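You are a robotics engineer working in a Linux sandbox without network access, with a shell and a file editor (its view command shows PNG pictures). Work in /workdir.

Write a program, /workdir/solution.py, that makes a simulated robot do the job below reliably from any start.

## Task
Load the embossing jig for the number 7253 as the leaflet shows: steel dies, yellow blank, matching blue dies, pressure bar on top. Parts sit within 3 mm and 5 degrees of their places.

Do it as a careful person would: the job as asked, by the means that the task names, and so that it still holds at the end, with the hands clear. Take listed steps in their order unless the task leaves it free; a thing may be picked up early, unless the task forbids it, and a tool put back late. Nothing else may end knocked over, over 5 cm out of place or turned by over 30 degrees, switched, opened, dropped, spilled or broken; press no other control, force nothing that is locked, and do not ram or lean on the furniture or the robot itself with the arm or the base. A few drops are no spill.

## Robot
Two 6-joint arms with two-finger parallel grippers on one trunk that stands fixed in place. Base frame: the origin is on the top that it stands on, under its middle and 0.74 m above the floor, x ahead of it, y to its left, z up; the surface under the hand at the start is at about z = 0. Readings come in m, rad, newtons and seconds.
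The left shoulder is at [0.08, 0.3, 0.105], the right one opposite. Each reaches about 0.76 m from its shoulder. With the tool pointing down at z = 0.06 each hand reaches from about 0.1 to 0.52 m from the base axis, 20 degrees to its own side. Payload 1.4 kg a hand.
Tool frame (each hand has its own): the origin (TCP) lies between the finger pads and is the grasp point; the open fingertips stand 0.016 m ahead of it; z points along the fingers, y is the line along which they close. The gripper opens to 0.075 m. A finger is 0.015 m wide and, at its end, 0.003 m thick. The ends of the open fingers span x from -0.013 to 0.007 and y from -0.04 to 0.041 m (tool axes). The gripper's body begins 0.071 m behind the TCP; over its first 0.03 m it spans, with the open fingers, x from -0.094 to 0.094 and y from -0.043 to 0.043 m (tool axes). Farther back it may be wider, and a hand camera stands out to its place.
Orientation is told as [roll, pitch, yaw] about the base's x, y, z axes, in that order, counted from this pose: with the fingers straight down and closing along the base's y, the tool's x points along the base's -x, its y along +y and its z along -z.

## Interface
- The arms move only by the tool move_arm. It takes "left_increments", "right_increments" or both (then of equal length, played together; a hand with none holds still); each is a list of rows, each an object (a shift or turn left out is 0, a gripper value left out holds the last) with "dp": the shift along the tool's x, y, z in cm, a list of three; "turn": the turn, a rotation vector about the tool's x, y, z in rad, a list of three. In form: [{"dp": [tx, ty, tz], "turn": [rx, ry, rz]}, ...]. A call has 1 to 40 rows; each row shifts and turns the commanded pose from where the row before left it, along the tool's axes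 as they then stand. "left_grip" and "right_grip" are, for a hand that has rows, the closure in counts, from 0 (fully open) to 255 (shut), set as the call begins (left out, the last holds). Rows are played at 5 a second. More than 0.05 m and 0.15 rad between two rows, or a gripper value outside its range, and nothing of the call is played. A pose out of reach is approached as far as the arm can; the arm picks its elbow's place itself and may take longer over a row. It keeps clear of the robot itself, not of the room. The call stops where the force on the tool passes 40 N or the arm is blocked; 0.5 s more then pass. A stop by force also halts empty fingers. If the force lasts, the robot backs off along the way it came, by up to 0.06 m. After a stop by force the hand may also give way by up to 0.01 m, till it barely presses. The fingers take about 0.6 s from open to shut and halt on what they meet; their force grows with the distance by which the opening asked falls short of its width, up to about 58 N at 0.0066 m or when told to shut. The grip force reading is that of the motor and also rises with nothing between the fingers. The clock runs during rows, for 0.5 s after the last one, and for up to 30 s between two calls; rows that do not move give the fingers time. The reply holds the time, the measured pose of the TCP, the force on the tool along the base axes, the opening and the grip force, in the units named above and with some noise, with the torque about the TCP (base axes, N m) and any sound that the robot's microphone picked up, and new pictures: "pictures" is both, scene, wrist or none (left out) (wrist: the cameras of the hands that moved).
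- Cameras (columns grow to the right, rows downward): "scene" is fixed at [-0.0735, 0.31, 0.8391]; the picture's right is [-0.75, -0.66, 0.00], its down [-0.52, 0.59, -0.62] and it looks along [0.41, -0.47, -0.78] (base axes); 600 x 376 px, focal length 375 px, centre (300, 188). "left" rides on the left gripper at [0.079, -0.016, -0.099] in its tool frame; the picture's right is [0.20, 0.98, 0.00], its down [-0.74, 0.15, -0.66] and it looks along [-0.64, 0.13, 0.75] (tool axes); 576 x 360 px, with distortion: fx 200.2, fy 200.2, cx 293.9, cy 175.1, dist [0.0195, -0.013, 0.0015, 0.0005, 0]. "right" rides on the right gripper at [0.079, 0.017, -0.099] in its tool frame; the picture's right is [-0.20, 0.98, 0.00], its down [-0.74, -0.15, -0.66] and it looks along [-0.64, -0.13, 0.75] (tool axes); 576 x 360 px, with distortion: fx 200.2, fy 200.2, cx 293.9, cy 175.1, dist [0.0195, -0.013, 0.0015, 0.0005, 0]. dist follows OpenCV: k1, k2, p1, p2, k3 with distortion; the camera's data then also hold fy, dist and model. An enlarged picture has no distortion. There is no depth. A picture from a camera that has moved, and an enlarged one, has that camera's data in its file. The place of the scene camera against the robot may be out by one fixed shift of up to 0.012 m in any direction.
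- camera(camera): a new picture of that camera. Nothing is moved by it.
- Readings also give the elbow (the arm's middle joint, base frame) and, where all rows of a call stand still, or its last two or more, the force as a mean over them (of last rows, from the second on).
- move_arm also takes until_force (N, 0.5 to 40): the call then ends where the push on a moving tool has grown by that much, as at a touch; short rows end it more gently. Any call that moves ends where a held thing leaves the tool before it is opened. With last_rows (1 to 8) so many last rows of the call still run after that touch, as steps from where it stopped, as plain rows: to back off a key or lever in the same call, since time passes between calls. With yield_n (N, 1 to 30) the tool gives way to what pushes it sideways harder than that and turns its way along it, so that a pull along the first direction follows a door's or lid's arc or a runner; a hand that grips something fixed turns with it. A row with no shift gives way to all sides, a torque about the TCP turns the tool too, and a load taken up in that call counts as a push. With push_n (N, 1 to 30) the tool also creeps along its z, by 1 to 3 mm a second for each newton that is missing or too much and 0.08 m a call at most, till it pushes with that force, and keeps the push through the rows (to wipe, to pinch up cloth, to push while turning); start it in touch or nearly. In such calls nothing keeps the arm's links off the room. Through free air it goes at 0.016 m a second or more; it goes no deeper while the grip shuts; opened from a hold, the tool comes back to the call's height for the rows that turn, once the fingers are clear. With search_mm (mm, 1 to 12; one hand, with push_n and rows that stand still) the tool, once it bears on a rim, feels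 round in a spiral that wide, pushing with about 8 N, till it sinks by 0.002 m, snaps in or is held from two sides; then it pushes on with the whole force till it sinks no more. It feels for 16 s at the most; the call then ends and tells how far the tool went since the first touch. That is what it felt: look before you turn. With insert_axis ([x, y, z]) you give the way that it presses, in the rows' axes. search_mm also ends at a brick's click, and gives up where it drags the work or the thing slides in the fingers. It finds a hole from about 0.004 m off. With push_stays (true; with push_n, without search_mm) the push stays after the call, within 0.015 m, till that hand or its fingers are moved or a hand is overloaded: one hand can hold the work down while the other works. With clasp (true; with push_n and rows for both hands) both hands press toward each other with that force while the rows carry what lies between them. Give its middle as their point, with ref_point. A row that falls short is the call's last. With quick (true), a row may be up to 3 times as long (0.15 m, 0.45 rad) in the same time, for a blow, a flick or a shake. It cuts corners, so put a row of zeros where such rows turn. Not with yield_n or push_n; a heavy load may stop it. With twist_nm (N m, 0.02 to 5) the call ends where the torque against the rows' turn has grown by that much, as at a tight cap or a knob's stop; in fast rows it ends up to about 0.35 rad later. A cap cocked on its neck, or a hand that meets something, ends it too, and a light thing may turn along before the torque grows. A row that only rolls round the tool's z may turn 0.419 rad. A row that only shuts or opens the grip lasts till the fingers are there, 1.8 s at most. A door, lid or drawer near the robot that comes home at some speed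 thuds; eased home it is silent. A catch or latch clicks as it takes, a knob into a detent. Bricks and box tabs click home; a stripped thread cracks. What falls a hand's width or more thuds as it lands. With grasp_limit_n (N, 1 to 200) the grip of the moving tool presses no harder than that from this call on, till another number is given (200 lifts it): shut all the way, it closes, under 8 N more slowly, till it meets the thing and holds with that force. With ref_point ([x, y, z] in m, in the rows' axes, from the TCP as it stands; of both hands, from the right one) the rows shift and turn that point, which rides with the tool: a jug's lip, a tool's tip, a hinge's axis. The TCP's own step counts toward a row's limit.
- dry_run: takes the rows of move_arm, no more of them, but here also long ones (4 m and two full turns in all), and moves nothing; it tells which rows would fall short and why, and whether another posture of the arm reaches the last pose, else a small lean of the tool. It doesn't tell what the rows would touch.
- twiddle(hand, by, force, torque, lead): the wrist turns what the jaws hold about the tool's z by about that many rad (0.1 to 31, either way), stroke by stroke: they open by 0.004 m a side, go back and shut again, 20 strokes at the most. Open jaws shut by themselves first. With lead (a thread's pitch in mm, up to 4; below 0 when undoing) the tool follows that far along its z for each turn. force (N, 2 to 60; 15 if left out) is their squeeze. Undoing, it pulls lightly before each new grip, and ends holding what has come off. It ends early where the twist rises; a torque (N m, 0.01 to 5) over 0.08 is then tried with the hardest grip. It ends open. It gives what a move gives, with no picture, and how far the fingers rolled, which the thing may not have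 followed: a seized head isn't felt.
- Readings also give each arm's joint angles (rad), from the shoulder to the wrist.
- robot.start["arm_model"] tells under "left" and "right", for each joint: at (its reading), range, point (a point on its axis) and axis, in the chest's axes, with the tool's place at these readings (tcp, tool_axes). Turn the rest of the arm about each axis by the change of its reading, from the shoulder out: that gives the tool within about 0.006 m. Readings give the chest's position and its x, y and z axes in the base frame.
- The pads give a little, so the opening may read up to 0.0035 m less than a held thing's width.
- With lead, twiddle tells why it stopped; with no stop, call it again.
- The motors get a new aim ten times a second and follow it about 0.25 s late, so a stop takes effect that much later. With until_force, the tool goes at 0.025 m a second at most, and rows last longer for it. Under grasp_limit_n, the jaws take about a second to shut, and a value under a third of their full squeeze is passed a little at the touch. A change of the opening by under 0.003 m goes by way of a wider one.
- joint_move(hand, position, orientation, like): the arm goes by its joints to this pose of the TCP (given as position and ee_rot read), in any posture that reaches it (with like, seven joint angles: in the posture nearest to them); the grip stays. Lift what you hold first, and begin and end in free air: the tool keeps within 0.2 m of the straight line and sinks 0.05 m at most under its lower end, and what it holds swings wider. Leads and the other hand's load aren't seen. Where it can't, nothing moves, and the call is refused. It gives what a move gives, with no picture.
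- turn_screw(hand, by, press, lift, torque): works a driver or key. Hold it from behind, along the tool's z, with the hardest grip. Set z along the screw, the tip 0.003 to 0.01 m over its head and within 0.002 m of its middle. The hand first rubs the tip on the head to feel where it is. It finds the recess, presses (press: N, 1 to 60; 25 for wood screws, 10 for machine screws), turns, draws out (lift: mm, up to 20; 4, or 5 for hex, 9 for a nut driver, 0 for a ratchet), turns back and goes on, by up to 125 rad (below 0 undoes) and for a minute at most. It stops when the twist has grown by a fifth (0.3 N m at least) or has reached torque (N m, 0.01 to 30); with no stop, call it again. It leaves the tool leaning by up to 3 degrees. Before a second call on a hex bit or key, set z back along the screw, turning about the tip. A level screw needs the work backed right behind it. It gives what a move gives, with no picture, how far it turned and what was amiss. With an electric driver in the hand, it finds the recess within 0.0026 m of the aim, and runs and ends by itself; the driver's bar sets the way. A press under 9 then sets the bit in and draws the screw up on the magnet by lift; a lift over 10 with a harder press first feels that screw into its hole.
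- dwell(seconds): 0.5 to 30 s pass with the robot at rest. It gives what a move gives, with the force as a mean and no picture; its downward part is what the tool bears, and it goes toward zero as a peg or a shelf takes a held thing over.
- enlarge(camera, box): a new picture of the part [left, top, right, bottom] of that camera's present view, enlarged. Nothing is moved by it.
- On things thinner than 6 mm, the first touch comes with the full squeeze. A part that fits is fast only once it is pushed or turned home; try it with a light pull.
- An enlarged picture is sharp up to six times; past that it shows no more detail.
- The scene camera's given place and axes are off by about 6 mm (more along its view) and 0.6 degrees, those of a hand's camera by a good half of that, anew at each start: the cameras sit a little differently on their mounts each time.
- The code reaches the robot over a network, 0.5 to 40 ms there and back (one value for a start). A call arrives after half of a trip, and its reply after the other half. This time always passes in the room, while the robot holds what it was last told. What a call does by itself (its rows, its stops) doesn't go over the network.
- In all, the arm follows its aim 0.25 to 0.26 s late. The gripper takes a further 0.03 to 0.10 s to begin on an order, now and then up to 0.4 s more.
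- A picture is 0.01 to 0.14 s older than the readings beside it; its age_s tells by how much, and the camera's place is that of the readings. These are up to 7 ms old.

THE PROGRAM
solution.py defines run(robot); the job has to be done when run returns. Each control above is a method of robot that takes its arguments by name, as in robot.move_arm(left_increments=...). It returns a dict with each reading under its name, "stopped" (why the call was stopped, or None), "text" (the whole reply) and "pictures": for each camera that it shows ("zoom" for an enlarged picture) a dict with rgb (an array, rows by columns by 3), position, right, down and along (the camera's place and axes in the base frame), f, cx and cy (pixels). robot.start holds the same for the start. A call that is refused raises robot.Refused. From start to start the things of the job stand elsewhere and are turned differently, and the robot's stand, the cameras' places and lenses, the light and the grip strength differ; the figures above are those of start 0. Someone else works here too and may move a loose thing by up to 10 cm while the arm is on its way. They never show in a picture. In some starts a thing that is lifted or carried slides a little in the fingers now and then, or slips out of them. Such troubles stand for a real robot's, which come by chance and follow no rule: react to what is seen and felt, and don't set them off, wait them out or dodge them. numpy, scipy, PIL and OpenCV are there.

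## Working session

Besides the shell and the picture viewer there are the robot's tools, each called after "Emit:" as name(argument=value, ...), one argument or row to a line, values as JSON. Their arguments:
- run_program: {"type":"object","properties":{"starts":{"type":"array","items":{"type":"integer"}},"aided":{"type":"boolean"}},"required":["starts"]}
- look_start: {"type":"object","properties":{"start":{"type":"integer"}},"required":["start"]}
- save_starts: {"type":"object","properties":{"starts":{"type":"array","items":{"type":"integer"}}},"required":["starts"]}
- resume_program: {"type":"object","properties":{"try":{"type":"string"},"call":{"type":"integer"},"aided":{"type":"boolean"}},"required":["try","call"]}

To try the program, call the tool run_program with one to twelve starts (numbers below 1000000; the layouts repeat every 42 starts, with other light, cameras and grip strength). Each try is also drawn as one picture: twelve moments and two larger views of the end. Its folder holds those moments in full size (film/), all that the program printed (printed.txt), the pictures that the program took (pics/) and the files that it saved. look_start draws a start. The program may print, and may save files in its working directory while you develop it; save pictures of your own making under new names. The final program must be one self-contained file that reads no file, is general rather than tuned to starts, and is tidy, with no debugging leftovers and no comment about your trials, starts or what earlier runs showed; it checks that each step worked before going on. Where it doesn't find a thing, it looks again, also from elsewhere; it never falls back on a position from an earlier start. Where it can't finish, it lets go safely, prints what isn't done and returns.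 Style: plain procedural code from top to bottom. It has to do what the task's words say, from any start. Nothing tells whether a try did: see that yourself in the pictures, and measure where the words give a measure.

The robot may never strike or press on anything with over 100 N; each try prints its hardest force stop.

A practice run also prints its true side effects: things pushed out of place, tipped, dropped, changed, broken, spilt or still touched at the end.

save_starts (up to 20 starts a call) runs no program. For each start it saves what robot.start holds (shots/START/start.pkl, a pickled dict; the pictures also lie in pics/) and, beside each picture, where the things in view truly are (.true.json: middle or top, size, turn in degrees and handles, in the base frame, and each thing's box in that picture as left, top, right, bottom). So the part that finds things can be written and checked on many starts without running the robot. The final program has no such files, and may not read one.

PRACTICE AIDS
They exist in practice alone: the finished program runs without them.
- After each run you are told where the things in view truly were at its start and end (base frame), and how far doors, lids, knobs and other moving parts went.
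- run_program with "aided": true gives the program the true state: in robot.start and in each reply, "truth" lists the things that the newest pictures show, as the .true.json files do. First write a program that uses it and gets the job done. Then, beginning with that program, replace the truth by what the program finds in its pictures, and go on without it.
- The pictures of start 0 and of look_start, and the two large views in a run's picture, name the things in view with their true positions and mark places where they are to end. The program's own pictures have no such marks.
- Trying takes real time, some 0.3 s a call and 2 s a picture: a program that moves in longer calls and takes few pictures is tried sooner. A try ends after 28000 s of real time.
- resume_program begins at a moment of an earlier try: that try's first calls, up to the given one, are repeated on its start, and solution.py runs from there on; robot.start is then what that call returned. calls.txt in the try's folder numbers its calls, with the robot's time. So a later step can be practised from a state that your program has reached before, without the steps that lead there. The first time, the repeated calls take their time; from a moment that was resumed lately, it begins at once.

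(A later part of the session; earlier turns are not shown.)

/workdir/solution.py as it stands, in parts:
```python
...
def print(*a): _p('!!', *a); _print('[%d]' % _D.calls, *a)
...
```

Emit:
run_program(
  starts=[97,70,105,108],
  aided=true,
)

```text
start 97: the program ran to its end; ended at 783 s after 679 calls; force stops 0; side effects: none; picture: runs/052_start97/film.png
truly, at the start (base frame, m): embossing jig middle [0.345, -0.03, 0.036], turned -90.0 degrees; plate blank middle [0.47, 0.178, 0.019], turned -73.0 degrees; pressure bar middle [0.508, -0.186, 0.007], turned 102.0 degrees; steel die middle [0.385, 0.372, 0.008], turned -74.0 degrees; steel die middle [0.23, 0.312, 0.008], turned -103.0 degrees; steel die middle [0.187, -0.034, 0.008], turned 82.0 degrees; steel die middle [0.262, 0.23, 0.008], turned 101.0 degrees; nylon die middle [0.223, -0.206, 0.007], turned -110.0 degrees; nylon die middle [0.532, -0.35, 0.007], turned 97.0 degrees; nylon die middle [0.438, -0.143, 0.007], turned 4.0 degrees; nylon die middle [0.354, -0.317, 0.007], turned -82.0 degrees; wooden batten middle [0.47, 0.178, 0.009], turned -73.0 degrees; reflective tape roll middle [0.61, 0.43, 0.013], turned -180.0 degrees; reflective tape roll middle [0.62, -0.46, 0.013], turned 180.0 degrees; reflective tape roll middle [0.71, 0.38, 0.013], turned 180.0 degrees; reflective tape roll middle [0.62, 0.55, 0.013], turned -180.0 degrees
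truly, at the end (base frame, m): embossing jig middle [0.345, -0.03, 0.036], turned -90.0 degrees; plate blank middle [0.345, -0.031, 0.037], turned -90.0 degrees; pressure bar middle [0.345, -0.03, 0.059], turned 90.0 degrees; steel die middle [0.345, 0.045, 0.029], turned -90.0 degrees; steel die middle [0.345, -0.005, 0.029], turned -90.0 degrees; steel die middle [0.345, -0.055, 0.029], turned -90.0 degrees; steel die middle [0.345, -0.105, 0.029], turned -90.0 degrees; nylon die middle [0.345, 0.045, 0.045], turned -90.0 degrees; nylon die middle [0.345, -0.005, 0.045], turned -90.0 degrees; nylon die middle [0.345, -0.055, 0.045], turned -90.0 degrees; nylon die middle [0.345, -0.105, 0.045], turned -90.0 degrees; printing screen middle [0.405, 0.69, 0.01], turned -87.0 degrees
[151] The left arm was stopped: stopped in row 27 (left hand): the held thing left the tool; the commanded pose is now the measured one.
[152] The steel 2 has slipped out of the fingers.
[175] The left arm was stopped: stopped in row 18 (left hand): the held thing left the tool; the commanded pose is now the measured one.
[176] The steel 2 has slipped out of the fingers.
[679] The jig is loaded.

start 70: the program ran to its end; ended at 1060 s after 872 calls; force stops 0; side effects: none; picture: runs/052_start70/film.png
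truly, at the start (base frame, m): embossing jig middle [0.22, -0.086, 0.036], turned 147.0 degrees; plate blank middle [0.53, 0.077, 0.019], turned -93.0 degrees; pressure bar middle [0.543, -0.29, 0.007], turned -88.0 degrees; steel die middle [0.317, 0.227, 0.008], turned 4.0 degrees; steel die middle [0.169, 0.168, 0.008], turned 60.0 degrees; steel die middle [0.162, 0.076, 0.008], turned -83.0 degrees; steel die middle [0.418, -0.007, 0.008], turned -27.0 degrees; nylon die middle [0.2, -0.265, 0.007], turned -84.0 degrees; nylon die middle [0.456, -0.317, 0.007], turned 101.0 degrees; nylon die middle [0.315, -0.329, 0.007], turned 19.0 degrees; nylon die middle [0.447, -0.103, 0.007], turned 12.0 degrees; reflective tape roll middle [0.61, 0.38, 0.013], turned -180.0 degrees; wooden batten middle [0.53, 0.077, 0.009], turned -93.0 degrees; reflective tape roll middle [0.62, 0.5, 0.013], turned -180.0 degrees; reflective tape roll middle [0.71, 0.33, 0.013], turned 180.0 degrees; embossing leaflet middle [0.674, -0.088, 0.133], turned -90.0 degrees
truly, at the end (base frame, m): embossing jig middle [0.22, -0.086, 0.036], turned 147.0 degrees; plate blank middle [0.22, -0.086, 0.037], turned -33.0 degrees; pressure bar middle [0.219, -0.086, 0.059], turned 147.0 degrees; steel die middle [0.283, -0.127, 0.029], turned 148.0 degrees; steel die middle [0.241, -0.1, 0.029], turned 148.0 degrees; steel die middle [0.199, -0.073, 0.029], turned 147.0 degrees; steel die middle [0.157, -0.045, 0.029], turned 147.0 degrees; nylon die middle [0.283, -0.127, 0.045], turned 147.0 degrees; nylon die middle [0.241, -0.099, 0.045], turned 148.0 degrees; nylon die middle [0.199, -0.073, 0.045], turned 147.0 degrees; nylon die middle [0.157, -0.046, 0.045], turned 147.0 degrees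; printing screen middle [0.405, 0.64, 0.01], turned -87.0 degrees
[419] The fingers have not got down beside the blue 7.
[653] The right arm was stopped: stopped in row 33 (right hand): the held thing left the tool; the commanded pose is now the measured one.
[654] The bar has slipped out of the fingers.
[684] The fingers have missed the bar.
[730] The bar does not lie where it was seen.
[757] The fingers have not got down beside the bar.
[783] The fingers have not got down beside the bar.
[872] The jig is loaded.

start 105: the program ran to its end; ended at 1277 s after 1015 calls; force stops 0; side effects: none; picture: runs/052_start105/film.png
truly, at the start (base frame, m): embossing jig middle [0.327, 0.209, 0.036], turned -152.0 degrees; plate blank middle [0.578, 0.203, 0.019], turned -142.0 degrees; pressure bar middle [0.408, -0.01, 0.007], turned -163.0 degrees; steel die middle [0.739, 0.216, 0.008], turned 90.0 degrees; steel die middle [0.435, 0.403, 0.008], turned -164.0 degrees; steel die middle [0.536, 0.295, 0.008], turned 102.0 degrees; steel die middle [0.686, 0.456, 0.008], turned 116.0 degrees; nylon die middle [0.075, 0.049, 0.007], turned -124.0 degrees; nylon die middle [0.145, -0.211, 0.007], turned 83.0 degrees; nylon die middle [0.208, 0.04, 0.007], turned 33.0 degrees; nylon die middle [0.1, 0.139, 0.007], turned 59.0 degrees; reflective tape roll middle [0.255, -0.339, 0.013], turned 135.0 degrees; reflective tape roll middle [0.361, -0.375, 0.013], turned 135.0 degrees; reflective tape roll middle [0.449, -0.315, 0.013], turned 135.0 degrees; reflective tape roll middle [0.269, -0.453, 0.013], turned 135.0 degrees; reflective tape roll middle [0.17, -0.41, 0.013], turned 135.0 degrees
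truly, at the end (base frame, m): embossing jig middle [0.327, 0.209, 0.036], turned -152.0 degrees; plate blank middle [0.328, 0.209, 0.037], turned -153.0 degrees; pressure bar middle [0.327, 0.208, 0.059], turned -152.0 degrees; steel die middle [0.394, 0.243, 0.029], turned -152.0 degrees; steel die middle [0.35, 0.22, 0.029], turned -152.0 degrees; steel die middle [0.306, 0.197, 0.029], turned -152.0 degrees; steel die middle [0.261, 0.174, 0.029], turned -152.0 degrees; nylon die middle [0.394, 0.243, 0.045], turned -152.0 degrees; nylon die middle [0.35, 0.221, 0.045], turned -152.0 degrees; nylon die middle [0.305, 0.197, 0.045], turned -152.0 degrees; nylon die middle [0.261, 0.174, 0.045], turned -152.0 degrees; reflective tape roll middle [0.17, -0.41, 0.013], turned 135.0 degrees; reflective tape roll middle [0.269, -0.453, 0.013], turned 135.0 degrees; reflective tape roll middle [0.255, -0.339, 0.013], turned 135.0 degrees; reflective tape roll middle [0.361, -0.375, 0.013], turned 135.0 degrees; reflective tape roll middle [0.449, -0.315, 0.013], turned 135.0 degrees
[86] No hand can take the steel 7 where it lies.
[161] The steel 7 does not lie where it was seen.
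[188] The steel 7 does not lie where it was seen.
[424] The steel 3 does not lie where it was seen.
[585] The blue 7 does not lie where it was seen.
[665] The blue 2 does not lie where it was seen.
[694] There is no free place for the blue 2.
[1015] The jig is loaded.

start 108: the program ran to its end; ended at 884 s after 763 calls; force stops 0; side effects: none; picture: runs/052_start108/film.png
truly, at the start (base frame, m): embossing jig middle [0.345, -0.03, 0.036], turned -90.0 degrees; plate blank middle [0.466, 0.06, 0.019], turned -96.0 degrees; pressure bar middle [0.378, -0.413, 0.007], turned -65.0 degrees; steel die middle [0.23, 0.1, 0.008], turned 10.0 degrees; steel die middle [0.353, 0.185, 0.008], turned 177.0 degrees; steel die middle [0.291, 0.31, 0.008], turned 18.0 degrees; steel die middle [0.112, 0.087, 0.008], turned 175.0 degrees; nylon die middle [0.224, -0.227, 0.007], turned 77.0 degrees; nylon die middle [0.461, -0.163, 0.007], turned 129.0 degrees; nylon die middle [0.193, -0.067, 0.007], turned 6.0 degrees; nylon die middle [0.225, -0.39, 0.007], turned 140.0 degrees; wooden batten middle [0.466, 0.06, 0.009], turned -96.0 degrees; reflective tape roll middle [0.61, 0.43, 0.013], turned -180.0 degrees; reflective tape roll middle [0.62, -0.46, 0.013], turned 180.0 degrees; reflective tape roll middle [0.71, 0.38, 0.013], turned 180.0 degrees; reflective tape roll middle [0.62, 0.55, 0.013], turned -180.0 degrees
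truly, at the end (base frame, m): embossing jig middle [0.345, -0.03, 0.036], turned -90.0 degrees; plate blank middle [0.346, -0.031, 0.037], turned -90.0 degrees; pressure bar middle [0.345, -0.03, 0.059], turned 90.0 degrees; steel die middle [0.345, 0.045, 0.029], turned -91.0 degrees; steel die middle [0.345, -0.005, 0.029], turned -90.0 degrees; steel die middle [0.345, -0.055, 0.029], turned -90.0 degrees; nylon die middle [0.345, 0.045, 0.045], turned -90.0 degrees; nylon die middle [0.345, -0.005, 0.045], turned -90.0 degrees; nylon die middle [0.345, -0.055, 0.045], turned -90.0 degrees; nylon die middle [0.345, -0.105, 0.045], turned -90.0 degrees; printing screen middle [0.405, 0.69, 0.01], turned -87.0 degrees
[461] The fingers have not got down beside the blue 7.
[763] The jig is loaded.
```

```bash
cd /workdir/dev; cp -r src src_v14; awk '/bar has slipped/,/SEATED bar/' ../runs/052_start70/dbg.txt | grep -v "anchor\|MOVE\|both" | cut -c1-165; echo; awk '/LOAD blue 2/,/SEATED blue 2/' ../runs/052_start105/dbg.txt | grep -v "MOVE\|both\|sight" | cut -c1-190
```

```text
[654  790] !! The bar has slipped out of the fingers.
[657  797]  NEAR right bar [ 321.9 -128.7   55.9] r[-35.2 -45.1] y-113.5 tilt 94 TRUE[330 -110 z-1 y51 t89] q0.48
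[661  803] GRASP bar left cost 1.5 span 14 z-axis [100.   0.   0.] at [ 321.9 -128.7   55.9] r[-35.2 -45.1] y-113.5
[664  809]  sight [ 338.2 -109.7   48.3] r[-34.7 -45.5] y-112.7 TRUE[330 -110 z-1 y51 t89] tool [-120.6  -70.2   30.2] q0.73
[666  811]  sight [ 340.9 -106.2   46.3] r[-35.  -45.2] y-112.9 TRUE[330 -110 z-1 y51 t89] tool [-53.3   7.6   9.7] q0.95
[670  813]  sight [ 343.5 -103.6   46.3] r[-34.9 -45.3] y-112.5 TRUE[330 -110 z-1 y51 t89] tool [-41.5   5.2   6. ] q0.96
[676  817]  sight [ 341.5 -105.1   44.8] r[-34.9 -45.3] y-112.0 TRUE[330 -110 z-1 y51 t89] tool [-18.6  -0.1   5. ] q0.97
[678  818]  sight [346.2 -99.1  43.1] r[-34.8 -45.3] y-110.5 TRUE[330 -110 z-1 y51 t89] tool [-10.6   6.7   7.5] q0.88
[682  820]  sight [347.6 -97.   45. ] r[-34.5 -45.4] y-106.9 TRUE[330 -110 z-1 y51 t89] tool [-15.9   4.8   6.3] q0.88
[684  822] !! The fingers have missed the bar.
[686  824] GRASP bar left cost 0.4 span 14 z-axis [98.5 17.4  0. ] at [347.6 -97.   45. ] r[-34.5 -45.4] y-106.9
[688  827]  sight [ 340.7 -107.1   47.2] r[-35.  -45.3] y-116.1 TRUE[330 -110 z-1 y51 t89] tool [-107.1 -130.4   11.4] q0.95
[690  829]  sight [ 342.5 -104.7   45.3] r[-35.  -45.2] y-113.8 TRUE[330 -110 z-1 y51 t89] tool [-45.4   5.1   6.5] q0.98
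[692  831]  sight [ 345.  -102.6   44.8] r[-34.8 -45.3] y-113.3 TRUE[330 -110 z-1 y51 t89] tool [-42.8   4.    7.3] q0.96
[699  834]  sight [ 329.6 -123.8   38.9] r[-36.2 -44.4] y-133.8 TRUE[330 -110 z-1 y51 t89] tool [-26.6 -23.    9.9] q0.94
[702  840]  sight [ 331.1 -121.2   39.6] r[-36.1 -44.5] y-130.1 TRUE[330 -110 z-1 y51 t88] tool [-17.1  -6.4   6.7] q0.94
[704  844]  sight [ 331.3 -121.1   39.8] r[-36.2 -44.4] y-130.0 TRUE[330 -110 z-1 y51 t88] tool [-17.1  -5.8   6.8] q0.92
[710  858]  held [-3.6  7.4 15.5] n [  -0. -100.    0.] True w14.1
[716  880]  held [-3.1  7.2 17.3] n [  -0. -100.   -0.] True w14.0
[724  889]  aside
[727  894] GRASP bar right cost 0.4 span 18 z-axis [  0.   17.4 -98.5] at [349.7 -31.3   0. ] r[ 0. -0.] y-119.0
[730  901] !! The bar does not lie where it was seen.
[734  907]  NEAR right bar [338.2 -48.6  -0.2] r[-49.9  28. ] y-65.4 tilt 92 TRUE[337 -37 z0 y151 t90] q0.25
[737  911] GRASP bar left cost 0.4 span 14 z-axis [ 98.5 -17.4  -0. ] at [338.2 -48.6  -0.2] r[-49.9  28. ] y-65.4
[740  916]  sight [342.6 -43.9  -2.3] r[-49.8  28.3] y53.7 TRUE[337 -37 z0 y151 t90] tool [-91.6 111.9  -0.1] q0.86
[742  919]  sight [332.3 -40.4   6.2] r[-49.9  28.2] y60.1 TRUE[337 -37 z0 y151 t90] tool [-40.7 -13.1   7.9] q1.00
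[745  921]  sight [324.5 -38.3   9.9] r[-49.8  28.4] y58.8 TRUE[337 -37 z0 y151 t90] tool [-38.7  -6.4  10.8] q1.00
[751  924]  sight [326.6 -38.4   8.4] r[-49.8  28.4] y59.5 TRUE[337 -37 z0 y151 t90] tool [-16.7   0.6   6.1] q0.97
[753  926]  sight [328.9 -39.    8. ] r[-49.9  28.2] y60.1 TRUE[337 -37 z0 y151 t90] tool [-12.9   3.4   6.3] q0.97
[757  928]  sight [308.5 -27.    8.2] r[-49.9  28.1] y60.8 TRUE[337 -37 z0 y151 t90] tool [-10.5 -23.2   8.3] q0.96
[757  928] !! The fingers have not got down beside the bar.
[761  934] GRASP bar right cost 0.4 span 14 z-axis [ 98.5 -17.4  -0. ] at [308.5 -27.    8.2] r[-49.9  28.1] y60.8
[764  941]  sight [329.8 -40.8   7.8] r[-49.9  28.1] y61.2 TRUE[337 -37 z0 y151 t90] tool [-82.3 134.4   8.6] q0.92
[766  943]  sight [326.6 -39.4  10.5] r[-49.8  28.3] y60.5 TRUE[337 -37 z0 y151 t90] tool [-43.9  -4.1   8.4] q0.95
[769  945]  sight [326.6 -38.8  10.6] r[-49.9  28.1] y60.7 TRUE[337 -37 z0 y151 t90] tool [-46.3  -1.6   7.2] q0.97
[777  950]  sight [329.8 -40.8   7.1] r[-50.  28.] y60.8 TRUE[337 -37 z0 y151 t90] tool [-18.9   3.7   7.5] q0.99
[780  951]  sight [332.  -42.8   6.6] r[-49.8  28.4] y60.5 TRUE[337 -37 z0 y151 t90] tool [-14.    3.6   8.2] q0.99
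[783  954]  sight [323.9 -38.2   7.2] r[-49.8  28.3] y60.6 TRUE[337 -37 z0 y151 t90] tool [-15.1  -9.6   8.1] q0.87
[783  954] !! The fingers have not got down beside the bar.
[784  956] DRAG bar right [-24.4  -3.7   7. ] shift [12.3 21.7  0. ] at [323.9 -38.2   7.2] r[-49.8  28.3] y60.6
[786  962]  sight [337.6 -47.6  15.4] r[-49.5  28.6] y19.2 TRUE[337 -37 z0 y151 t90] tool [-83.  -99.   13.3] q0.91
[798  978]  NEAR right bar [341.  -21.1  -7. ] r[-3.8  3.1] y60.6 tilt 5 TRUE[345 -23 z0 y150 t180] q0.65
[799  979] GRASP bar right cost 7.4 span 18 z-axis [ -0.  -17.4 -98.5] at [341.  -21.1  -7. ] r[-3.8  3.1] y60.6
[801  983]  sight [342.7 -23.6   1.5] r[-4.8  3.2] y60.5 TRUE[345 -23 z0 y150 t180] tool [ -6.3 106.5  86. ] q0.91
[803  986]  sight [345.7 -24.6  -1.4] r[0. 0.] y60.2 TRUE[345 -23 z0 y150 t180] tool [ 3.1  5.  62.3] q0.96
[808  989]  sight [342.  -22.2  -1.5] r[0. 0.] y60.4 TRUE[345 -23 z0 y150 t180] tool [ 0.2 -5.3 42.4] q0.93
[813  991]  sight [340.2 -20.5  -1.4] r[0. 0.] y60.6 TRUE[345 -23 z0 y150 t180] tool [ 1.  -3.  23.6] q0.98
[815  993]  sight [338.4 -19.3  -0.6] r[0. 0.] y60.7 TRUE[345 -23 z0 y150 t180] tool [-0.1 -2.  20. ] q0.94
[820  997]  held [-1.3 -0.4 21.7] n [-17.   0. -98.] True w17.8
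[870 1050] SEATED bar [-0.2  0.9  0.2] r[-0.2 -0.8] y-0.1 q0.94 jig [219.4 -85.4   4.9] r[0.1 0. ] y147.3 TRUE[220 -86 z0 y147 t0]

[660  807] === LOAD blue 2 call 660
[663  812] GRASP blue 2 right cost 5.4 span 32 z-axis [ -8.6  57.4 -81.5] at [ 141.  -226.3    0. ] r[-0. -0.] y83.3
[665  818] !! The blue 2 does not lie where it was seen.
[669  832]  NEAR right blue 2 [  90.7 -187.     4.4] r[-1.2  0.7] y77.9 tilt 1 TRUE[92 -184 z0 y78 t0] q0.66
[670  834] dry right hand would fall short: row 20 (row 20: the arm would meet the robot's body; short by 0.012 m and 0.0 rad; no clear posture reaches the last pose from here; it does with 
[671  834] GRASP blue 2 right cost 5.4 span 68 z-axis [-57.4   0.  -81.9] at [  90.7 -187.     4.4] r[-1.2  0.7] y77.9
[689  848]  held [-8.2 -0.2 17.2] n [ 58.  -0. -82.] True w66.8
[690  850] dry right hand would fall short: row 2, 3, 4, 5 (row 2: the arm would meet the robot's body; short by 0.005 m and 0.0 rad; another posture of the arm reaches the last pose)
[691  850] dry right hand would fall short: row 2, 3, 4 (row 2: the arm would meet the robot's body; short by 0.005 m and 0.0 rad; another posture of the arm reaches the last pose)
[692  850] dry right hand would fall short: row 2, 3, 4, 5, 6 (row 2: the arm would meet the robot's body; short by 0.005 m and 0.0 rad; another posture of the arm reaches the last pose)
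[693  850] dry right hand would fall short: row 2, 3, 4, 5 (row 2: the arm would meet the robot's body; short by 0.005 m and 0.0 rad; another posture of the arm reaches the last pose)
[694  851] dry right hand would fall short: row 2, 3, 4 (row 2: the arm would meet the robot's body; short by 0.005 m and 0.0 rad; another posture of the arm reaches the last pose)
[694  851] !! There is no free place for the blue 2.
[696  853]  held [-8.7 -0.5 17.5] n [ 59.  -0. -81.] True w66.8
[699  859]  held [-8.8 -0.6 17.7] n [ 59.  -0. -81.] True w66.8
[709  871]  aside
[713  879] GRASP blue 2 left cost 0.0 span 32 z-axis [   0.    0. -100.] at [201.8 -60.3   0. ] r[0. 0.] y120.2
[731  897]  held [-2.8  0.1 19.1] n [   0.    0. -100.] True w30.8
[754  927] SEATED blue 2 [-0.1 -0.7  0.5] r[-0.2 -0.5] y0.0 q0.94 jig [327.2 211.6   5. ] r[0.2 0. ] y-152.4 TRUE[327 209 z0 y-152 t0]
```

```bash
cd /workdir/dev && cat build.sh && ./build.sh && python3 lint.py; cmp sol.py ../solution.py; wc ../solution.py; python3 -c "import ast;ast.parse(open('/workdir/solution.py').read());print('ok')"; grep -n -i -E "truth|dbg|debug|open\(|pickle|TODO|start [0-9]" ../solution.py
```

```text
#!/bin/bash
# build.sh [extra dev files]
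cd /workdir/dev; cat src/[a-z]_*.py > sol.py; cat sol.py "$@" > ../solution.py
unused global run
  2176  14632 111896 ../solution.py
ok
```

```bash
cd /workdir && sed -n 1,420p solution.py
```

```text
"""Loads the embossing jig: steel dies, yellow blank, blue dies, pressure bar.

The hand cameras find the things and measure their poses by fitting edge models to the pictures. Each part is
picked up, turned or handed over by way of the table where the arms need that, steered over its pins by sight,
lowered and checked. A part that no hand can grasp is first pushed or drawn into the open; one that has been moved
or has slipped is sought anew. Lengths are in metres, angles in radians, poses are 4 x 4 matrices in the base frame.
"""
from contextlib import suppress
from functools import lru_cache
from itertools import compress, product
from types import SimpleNamespace

import cv2
import numpy as np
from scipy.spatial.transform import Rotation

# ---------------------------------------------------------------- the things
# A thing's frame has its origin under its middle. A part's x runs across it and its y along it, toward the top
# of the digit. The jig's x runs along it and its y away from the yellow stripe.

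NUMBER, DIES = '7253', ('steel', 'blue')
ORDER = ['steel ' + d for d in NUMBER] + ['blank'] + ['blue ' + d for d in NUMBER] + ['bar']
SIZE = {'jig': (0.29, 0.1, 0.016), 'steel': (0.032, 0.068, 0.014), 'blue': (0.032, 0.068, 0.014),
        'blank': (0.045, 0.22, 0.001), 'bar': (0.018, 0.26, 0.014)}
COLOUR = {'jig': 'green', 'steel': 'grey', 'blue': 'blue', 'blank': 'yellow', 'bar': 'red'}
SEAT = {'steel': 0.016, 'blank': 0.032, 'blue': 0.033, 'bar': 0.047}
FEET, BATTEN, RELIEF, PIN_TOP, POST_TOP = 0.005, 0.018, 0.002, 0.045, 0.066
# Holes as (y, radius); pins and posts as (x, y, radius, radius of the tip, top).
HOLES = {kind: [(0.02645, 0.0032), (-0.02553, 0.0022)] for kind in DIES}
HOLES['bar'] = [(0.117, 0.0055), (-0.117, 0.0055)]
PINS = [(x, y, radius, tip, PIN_TOP) for x in (-0.075, -0.025, 0.025, 0.075)
        for y, radius, tip in ((0.02645, 0.0027, 0.0017), (-0.02553, 0.00175, 0.001))]
PINS += [(x, 0.0, 0.00465, 0.0032, POST_TOP) for x in (-0.117, 0.117)]
# Outlines of the digits, anticlockwise, in tenths of a millimetre.
DIGITS = {
    '7': """102,149 -102,149 -102,100 45,100 2,33 -32,-29 -53,-94 -58,-149 3,-149 7,-103 18,-57 30,-25 52,21
            102,102""",
    '2': """-57,138 -73,127 -87,111 -97,88 -100,69 -44,65 -35,86 -24,99 -7,105 10,105 23,101 34,91 39,78 39,55
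            32,38 23,26 3,6 -51,-38 -90,-84 -104,-109 -104,-149 103,-149 103,-104 -33,-104 -19,-79 9,-54 62,-11
            86,19 94,34 98,51 97,87 89,109 81,120 65,134 49,142 20,150 -25,148""",
    '5': """-88,149 -98,-16 -42,-16 -33,-7 -18,1 -9,3 15,1 30,-7 39,-18 46,-38 46,-57 38,-82 26,-94 10,-101
            -11,-102 -32,-95 -41,-86 -50,-68 -106,-73 -101,-95 -93,-110 -76,-128 -47,-143 -17,-150 13,-150
            43,-142 71,-127 88,-109 98,-92 105,-69 106,-28 98,1 85,21 73,32 54,43 26,50 -4,49 -41,34 -36,106
            89,106 89,149""",
    '3': """12,150 -24,147 -56,137 -84,113 -93,98 -99,69 -45,65 -37,86 -25,97 -10,103 3,103 23,98 31,90 38,74
            36,49 22,33 8,27 -31,24 -31,-21 7,-21 32,-31 44,-48 45,-69 39,-86 23,-99 -5,-103 -30,-94 -42,-80
            -48,-63 -105,-67 -102,-85 -93,-106 -84,-119 -63,-136 -37,-146 -19,-150 29,-148 59,-139 76,-128
            89,-115 103,-80 104,-59 101,-41 88,-19 76,-9 44,5 76,23 87,36 96,63 96,83 84,115 67,132 45,143"""}
DIGITS = {d: np.array([p.split(',') for p in text.split()], float) / 1e4 for d, text in DIGITS.items()}

# ---------------------------------------------------------------- the arms
# Joints: turn of the base, shoulder, elbow, wrist pitch, wrist side tilt, roll.

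HANDS = ('left', 'right')
SIDE = {'left': 1, 'right': -1}
BASE = {hand: np.array([0.06, 0.3 * SIDE[hand], 0.105]) for hand in HANDS}
SHOULDER, UPPER_ARM, FOREARM, KINK, WRIST = 0.02, 0.264, np.hypot(0.245, 0.06), np.arctan2(0.06, 0.245), 0.074
TOOL = np.array([0.044, 0.0, 0.1663])
LIMITS = np.array([[-2.58, 2.58], [-1.536, 2.059], [KINK + 0.15, 3.054], [-1.536, 1.536], [-1.535, 1.535],
                   [-2.059, 2.059]])
DOWN = np.diag([-1.0, 1.0, -1.0])
FRICTION = np.radians([0.08, 0.42, 0.45, 0.17, 0.14, 0.15])
OPEN = 0.075


def rotation(vector):
    return cv2.Rodrigues(np.asarray(vector, float).reshape(3, 1))[0]


def turn_of(matrix):
    return Rotation.from_matrix(matrix[:3, :3]).as_rotvec()


def rx(angle):
    return rotation([angle, 0, 0])


def ry(angle):
    return rotation([0, angle, 0])


def rz(angle):
    return rotation([0, 0, angle])


def pose(axes=np.eye(3), place=(0, 0, 0)):
    result = np.eye(4)
    result[:3, :3], result[:3, 3] = axes, place
    return result


def inverse(frame):
    return pose(frame[:3, :3].T, -frame[:3, :3].T @ frame[:3, 3])


def apply(frame, points):
    return np.asarray(points, float) @ frame[:3, :3].T + frame[:3, 3]


def shifted(frame, shift):
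    return pose(frame[:3, :3], frame[:3, 3] + shift)


def raised(frame, height):
    return shifted(frame, [0, 0, height])


def distance(a, b):
    return np.linalg.norm(a[:3, 3] - b[:3, 3])


def yaw_of(frame):
    return np.arctan2(frame[1, 0], frame[0, 0])


def tilt_of(frame):
    return np.arccos(np.clip(frame[2, 2], -1, 1))


def lying(x, y, z, yaw):
    return pose(rz(yaw), [x, y, z])


def wrap(angle):
    return (angle + np.pi) % (2 * np.pi) - np.pi


def unit(vectors):
    return vectors / (np.linalg.norm(vectors, axis=-1, keepdims=True) + 1e-12)


def ramp(value, zero, one):
    return np.clip((value - zero) / (one - zero), 0, 1)


def kind_of(name):
    return name.split()[0]


def corners(name, margin=0.0):
    width, length, height = SIZE[kind_of(name)]
    return np.array(list(product((-width / 2 - margin, width / 2 + margin),
                                 (-length / 2 - margin, length / 2 + margin), (0, height))))


def middle_of(name):
    return pose(place=[0, 0, SIZE[kind_of(name)][2] / 2])


def flips(name, frame):
    """The four poses of a part that fill the same box."""
    return [frame @ middle_of(name) @ pose(np.diag(signs)) @ inverse(middle_of(name))
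            for signs in ((1, 1, 1), (-1, -1, 1), (1, -1, -1), (-1, 1, -1))]


def face_up(frame):
    """Which face of a thing at this pose is uppermost: 1, 2, 3 for its x, y, z, below zero for the opposite ones."""
    axis = int(abs(frame[2, :3]).argmax())
    return (axis + 1) * int(np.sign(frame[2, axis]))


@lru_cache(None)
def stance(name, face):
    """A frame like a thing's own, and its size in it, for the thing standing with this face up."""
    size, up = np.array(SIZE[kind_of(name)]), np.eye(3)[abs(face) - 1] * np.sign(face)
    across = np.eye(3)[0 if abs(face) == 3 else 2]
    axes = np.c_[across, np.cross(up, across), up]
    return pose(axes, middle_of(name)[:3, 3] - up * size[abs(face) - 1] / 2), abs(size @ axes)


def foot_of(name, frame):
    return frame @ stance(name, face_up(frame))[0]


def settled(name, frame, z):
    """The pose at which a thing stands level, at height z, on the face that is lowest now."""
    foot = foot_of(name, frame)
    return lying(*foot[:2, 3], z, yaw_of(foot)) @ inverse(foot) @ frame


def slots(name):
    """The poses in the jig's frame that are right for a part."""
    kind = kind_of(name)
    if kind in DIES:
        return [lying(0.05 * (NUMBER.index(name[-1]) - 1.5), 0, SEAT[kind], 0)]
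    return [lying(0, 0, SEAT[kind], yaw) for yaw in (np.pi / 2, -np.pi / 2)]


def forward(hand, joints):
    base, shoulder, elbow, wrist, side, roll = joints
    forearm, pitch = shoulder + elbow - KINK, shoulder + elbow + wrist - np.pi
    out = SHOULDER + UPPER_ARM * np.sin(shoulder) + FOREARM * np.sin(forearm) - WRIST * np.sin(pitch)
    up = UPPER_ARM * np.cos(shoulder) + FOREARM * np.cos(forearm) - WRIST * np.cos(pitch)
    axes = rz(base) @ ry(pitch) @ rx(side) @ rz(roll) @ DOWN
    return pose(axes, BASE[hand] + [out * np.cos(base), out * np.sin(base), up] + axes @ TOOL)


def joints_for(hand, tool):
    """The joints for a tool pose; beyond its reach the arm is stretched toward it."""
    wrist = tool[:3, 3] - tool[:3, :3] @ TOOL - BASE[hand]
    base = np.arctan2(wrist[1], wrist[0])
    axes = rz(-base) @ tool[:3, :3] @ DOWN
    side, pitch = -np.arcsin(np.clip(axes[1, 2], -1, 1)), np.arctan2(axes[0, 2], axes[2, 2])
    out, up = np.hypot(wrist[0], wrist[1]) - SHOULDER + WRIST * np.sin(pitch), wrist[2] + WRIST * np.cos(pitch)
    bend = np.arccos(np.clip((out ** 2 + up ** 2 - UPPER_ARM ** 2 - FOREARM ** 2) / (2 * UPPER_ARM * FOREARM), -1, 1))
    shoulder = np.arctan2(out, up) - np.arctan2(FOREARM * np.sin(bend), UPPER_ARM + FOREARM * np.cos(bend))
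    return np.array([base, shoulder, bend + KINK, np.pi + pitch - shoulder - bend - KINK, side,
                     np.arctan2(axes[1, 0], axes[1, 1])])


# ---------------------------------------------------------------- pictures

def picture_pose(picture):
    u, _, vt = np.linalg.svd(np.array([picture['right'], picture['down'], picture['along']], float).T)
    return pose(u @ vt, picture['position'])


def make_view(picture, camera_pose, cast):
    """A picture with its camera and a map for each colour; the table sets the white balance, kept in cast."""
    rgb = picture['rgb'].astype(np.float32)
    log = np.log(cv2.GaussianBlur(rgb, (0, 0), 0.7) + 6)
    u, v, light = log[..., 0] - log[..., 1], log[..., 2] - log[..., 1], log.mean(2)
    wood = (u > 0.15) & (u < 0.6) & (v < -0.15) & (v > -0.65) & (log[..., 1] > 3.6)
    if wood.mean() > 0.3:
        cast[:] = np.clip([np.median(u[wood]) - 0.33, np.median(v[wood]) + 0.38], -0.1, 0.1)
    u, v = u - cast[0], v - cast[1]
    light = light - (np.median(light[wood]) if wood.mean() > 0.08 else np.log(100))
    neutral = ramp(np.maximum(abs(u - 0.02), abs(v + 0.03)), 0.22, 0.13)
    maps = {'green': ramp(-u - v, 0.1, 0.24) * ramp(u, 0.14, 0.02) * ramp(v, -0.7, -0.55),
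            'yellow': ramp(v, -0.6, -0.85) * ramp(u, 0.5, 0.38) * ramp(light, -0.35, -0.1),
            'red': ramp(u + 0.85 * v, 0.18, 0.4) * ramp(u, 0.3, 0.45),
            'blue': ramp(v - u, 0.25, 0.55),
            'grey': neutral * ramp(light, 0.5, 0.25),
            'white': neutral * ramp(light, 0.15, 0.45),
            'table': (ramp(u, 0.14, 0.22) * ramp(v, -0.14, -0.24) * ramp(v, -0.8, -0.65)
                      * ramp(u + 0.85 * v, 0.3, 0.18))}
    maps['metal'] = np.minimum(maps['grey'] + maps['white'], 1)
    maps['glare'] = ramp(rgb.min(2), 190, 215)
    return SimpleNamespace(rgb=rgb, maps={name: m.astype(np.float32) for name, m in maps.items()}, pose=camera_pose,
                           f=picture['f'], centre=np.array([picture['cx'], picture['cy']]),
                           clear=np.ones(rgb.shape[:2], np.float32))


def project(view, points):
    local = (np.asarray(points) - view.pose[:3, 3]) @ view.pose[:3, :3]
    return view.f * local[..., :2] / np.maximum(local[..., 2:], 1e-3) + view.centre


def sample(image, pixels):
    at = np.clip(pixels - 0.5, -1e4, 1e4).astype(np.float32)
    return cv2.remap(image, at[..., 0], at[..., 1], cv2.INTER_LINEAR)


def cover(view, points):
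    """Marks what a convex body hides in the picture."""
    local = (points - view.pose[:3, 3]) @ view.pose[:3, :3]
    pixels = np.clip(project(view, points[local[:, 2] > 0.005]), -2e4, 2e4).astype(np.int32)
    if len(pixels) > 2:
        cv2.fillConvexPoly(view.clear, cv2.convexHull(pixels), 0)


def cover_hand(view, tool, opening):
    """Marks what the fingers and the gripper's body hide. A finger's front edge stands back from its pad."""
    sections = [(0.0165, -0.009, 0.0075, 0.0045, 0), (-0.005, -0.016, 0.010, 0.008, 0),
                (-0.052, -0.04, 0.015, 0.026, 0.003), (-0.078, -0.09, 0.015, 0.026, 0.0035)]
    for side, pair in product((-1, 1), zip(sections, sections[1:])):
        cover(view, apply(tool, [(x, side * (opening / 2 + y), z) for z, back, front, thick, recess in pair
                                 for x, y in ((back, 0), (back, thick), (front, recess), (front, thick))]))
    cover(view, apply(tool, list(product((-0.09, 0.02), (-0.05, 0.05), (-0.073, -0.16)))))


# ---------------------------------------------------------------- edge models and their fit

def trace(polygon, z, step, trim=0.0):
    """Points along an anticlockwise polygon, with their outward normals."""
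    points, normals = [], []
    for a, b in zip(polygon, np.roll(polygon, -1, 0)):
        length, along = np.linalg.norm(b - a) - 2 * trim, unit(b - a)
        count = max(1, round(length / step))
        for s in trim + (np.arange(count) + 0.5) / count * length:
            points.append([*(a + along * s), z])
            normals.append([along[1], -along[0], 0])
    return np.array(points), np.array(normals)


def rectangle(width, length):
    return np.array([(-1, -1), (1, -1), (1, 1), (-1, 1)]) * [width / 2, length / 2]


@lru_cache(None)
def outlines(name, face):
    """The edges of the face that is up, in the frame of that stance, and the markings on the thing's own top."""
    kind = kind_of(name)
    (width, length, tall), height = stance(name, face)[1], SIZE[kind][2]
    lines = {'top': trace(rectangle(width, length), tall, 0.002 if kind in DIES else 0.003, min(0.004, width / 4))}
    if kind == 'jig':
        lines['stripe'] = trace(rectangle(0.2, 0.006) + [0, -0.045], height, 0.003, 0.001)
    if kind in HOLES:
        ring = np.array([[np.cos(a), np.sin(a), 0] for a in np.arange(20) * np.pi / 10])
        lines['holes'] = (np.vstack([[0, y, height] + radius * ring for y, radius in HOLES[kind]]),
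                          np.vstack([-ring, -ring]))
    if kind == 'steel':
        lines['digit'] = trace(DIGITS[name[-1]], height + RELIEF, 0.0015)
    if kind == 'blue':
        points, normals = trace(DIGITS[name[-1]], height, 0.0015, 0.0002)
        lines['digit'] = (points + 0.001 * normals, -normals)
    return lines


def flat_edge(points, normals, colour, rule):
    return points, np.cross([0, 0, 1], normals), normals, colour, rule


def body_edges(name, face, eye):
    """The outline of a thing's body, and the creases within it, for an eye in the frame of its stance."""
    colour, rounding = COLOUR[kind_of(name)], 0.0012 if name == 'jig' else 0.0
    points, normals = outlines(name, face)['top']
    ahead, tangents = ((eye - points) * normals).sum(1), np.cross([0, 0, 1], normals)
    near, rim = ahead > 0, points - rounding * (normals + [0, 0, 1])
    rim[near, 2] = 0.0003 if kind_of(name) in DIES else 0.6 * rounding
    out = unit(np.cross(tangents, rim - eye))
    out *= np.sign((out * (normals + np.outer(np.where(near, -1, 1), [0, 0, 1]))).sum(1))[:, None]
    rim += rounding * out
    apart = ahead * points[:, 2] > 0.002 * np.linalg.norm(eye - points, axis=1)
    apart &= kind_of(name) not in DIES or face != 3
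    found = [(rim[~near], tangents[~near], out[~near], 'metal' if colour == 'grey' else colour, 'rim'),
             (rim[near], tangents[near], out[near], colour, 'foot')]
    found.append(flat_edge((points - 0.3 * rounding * (normals + [0, 0, 1]))[apart], normals[apart], colour, 'crease'))
    width, length, tall = stance(name, face)[1]
    for corner in rectangle(width, length) if abs(face) < 3 else []:
        if np.prod((eye[:2] - corner) * corner) < 0:
            upright = np.array([[*corner, z] for z in np.arange(0.003, tall - 0.002, 0.001)])
            out = unit(np.cross([0, 0, 1], upright - eye))
            found.append((upright, 0 * out + [0, 0, 1], out * np.sign(out[0, :2] @ np.sign(corner)), colour, 'foot'))
    return found


def facing(name, eye):
    """1 if an eye in a thing's frame has a fair view of its top, -1 if of its underside, else 0."""
    slope = unit(eye - middle_of(name)[:3, 3])[2]
    return int(np.sign(slope)) * (abs(slope) > 0.3)


def edges(name, frame, eye, pinned):
    """What a thing shows to an eye, in its frame: (points, tangents, normals away from the colour, colour, rule)."""
    kind, face, eye = kind_of(name), face_up(frame), apply(inverse(frame), eye)
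    lines, foot, side = outlines(name, face), stance(name, face)[0], facing(name, eye)
    found = [(apply(foot, points), tangents @ foot[:3, :3].T, normals @ foot[:3, :3].T, colour, rule)
             for points, tangents, normals, colour, rule in body_edges(name, face, apply(inverse(foot), eye))]
    if kind == 'jig':
        found.append(flat_edge(*lines['stripe'], 'yellow', 'rim'))
    for cut in ['holes'] * (kind in HOLES and not pinned) + ['digit'] * (kind == 'blue') if side else []:
        found.append(flat_edge(lines[cut][0] * [1, 1, side > 0], lines[cut][1], COLOUR[kind], 'hole'))
    if kind == 'steel' and (face == 3 or side > 0):
        points, normals = lines['digit']
        far = ((eye - points) * normals).sum(1) < 0.1 * eye[2]
        found.append(flat_edge(points[far], normals[far], 'white', 'rim'))
    return found


def hidden(points, eye, name, frame):
    """Which points a part at this frame hides from the eye."""
    box = corners(name, 0.0015)
    start, end = apply(inverse(frame), points), apply(inverse(frame), eye)
    times = (np.array([box.min(0), box.max(0) + [0, 0, 0.001]])[:, None] - start) / (end - start + 1e-9)
    return np.maximum(times.min(0).max(1), 0) < np.minimum(times.max(0).min(1), 1)


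def seek(view, pixels, normals, colour, rule, reach):
    """How far along its normal each edge lies in the picture, and how sure that is."""
    steps = np.arange(-np.ceil(reach) - 4, np.ceil(reach) + 4.01, 0.5)
    at = pixels[:, None] + normals[:, None] * steps[None, :, None]
    rgb, member = sample(view.rgb, at), sample(view.maps[colour], at)
    inner, outer, light = member[:, 3:-13], member[:, 13:-3], rgb.mean(2) + 8
    slope, drop = np.linalg.norm(rgb[:, 9:-7] - rgb[:, 7:-9], axis=2), np.log(light[:, 4:-12] / light[:, 12:-4])
    if rule == 'hole':
        likely = np.maximum(inner, ramp(drop, 0.5, 1) * 0.6) * ramp(drop, 0.05, 0.3)
    elif rule == 'crease':
        likely = inner * ramp(abs(drop), 0.03, 0.2)
    elif (colour, rule) == ('grey', 'foot'):
        likely = ramp(-drop, 0.05, 0.3) * (1 - outer)
    else:
        likely = inner * (1 - outer)
    if reach < 3.5 and rule in ('rim', 'foot'):
        likely = np.maximum(likely, 0.4)
    steps, contrast = steps[8:-8], slope / (light[:, 8:-8] + 20)
    peak = np.zeros(slope.shape, bool)
    peak[:, 1:-1] = (slope[:, 1:-1] >= slope[:, :-2]) & (slope[:, 1:-1] > slope[:, 2:]) & (contrast[:, 1:-1] > 0.03)
    score = peak * likely * np.sqrt(np.minimum(contrast, 0.5)) * np.exp(-0.7 * (steps / reach) ** 2)
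    row, best = np.arange(len(score)), np.clip(score.argmax(1), 2, len(steps) - 3)
    hump = np.stack([slope[row, best + d] for d in range(-2, 3)], 1)
    hump = np.maximum(hump - 0.5 * hump[:, 2:3], 0) + 1e-9
    sure = (score[row, best] > 0) * likely[row, best] * ramp(contrast[row, best], 0.02, 0.12)
    return steps[best] + 0.5 * hump @ np.arange(-2, 3) / hump.sum(1), sure


def visible(view, points, screens):
    seen = sample(view.clear, project(view, points)[None])[0] > 0.99
    for name, frame in screens.items():
        if name != 'jig' and seen.any():
            seen &= ~hidden(points, view.pose[:3, 3], name, frame)
    return seen


def slopes_at(view, points, across, frame):
    """How far points of a thing move along these directions of the picture as it is shifted and turned."""
    local = (points - view.pose[:3, 3]) @ view.pose[:3, :3]
    shift = np.c_[across, -(across * local[:, :2]).sum(1) / local[:, 2]] * view.f / local[:, 2:] @ view.pose[:3, :3].T
    return np.c_[shift, np.cross(points - frame[:3, 3], shift)]


def pin_rows(view, frame, reach, screens):
    """Rows like those of the edges, for the bright tops of the jig's pins and posts."""
    eye, rows = apply(inverse(frame), view.pose[:3, 3]), [np.zeros((0, 9))]
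    for x, y, radius, tip, top in PINS:
        centre, slant = apply(frame, [[x, y, top]]), (eye[:2] - [x, y]) / (eye[2] - top)
        scale, step = view.f / np.linalg.norm(centre - view.pose[:3, 3]), radius / 6
        if np.linalg.norm(slant) > 1.8 or radius * scale < 2.5 or not visible(view, centre, screens)[0]:
            continue
        span, cell = min(max(reach / scale, 0.0015), 0.012), ground((0, 0), (12 * step,) * 2, step, 0)[..., :2]
```

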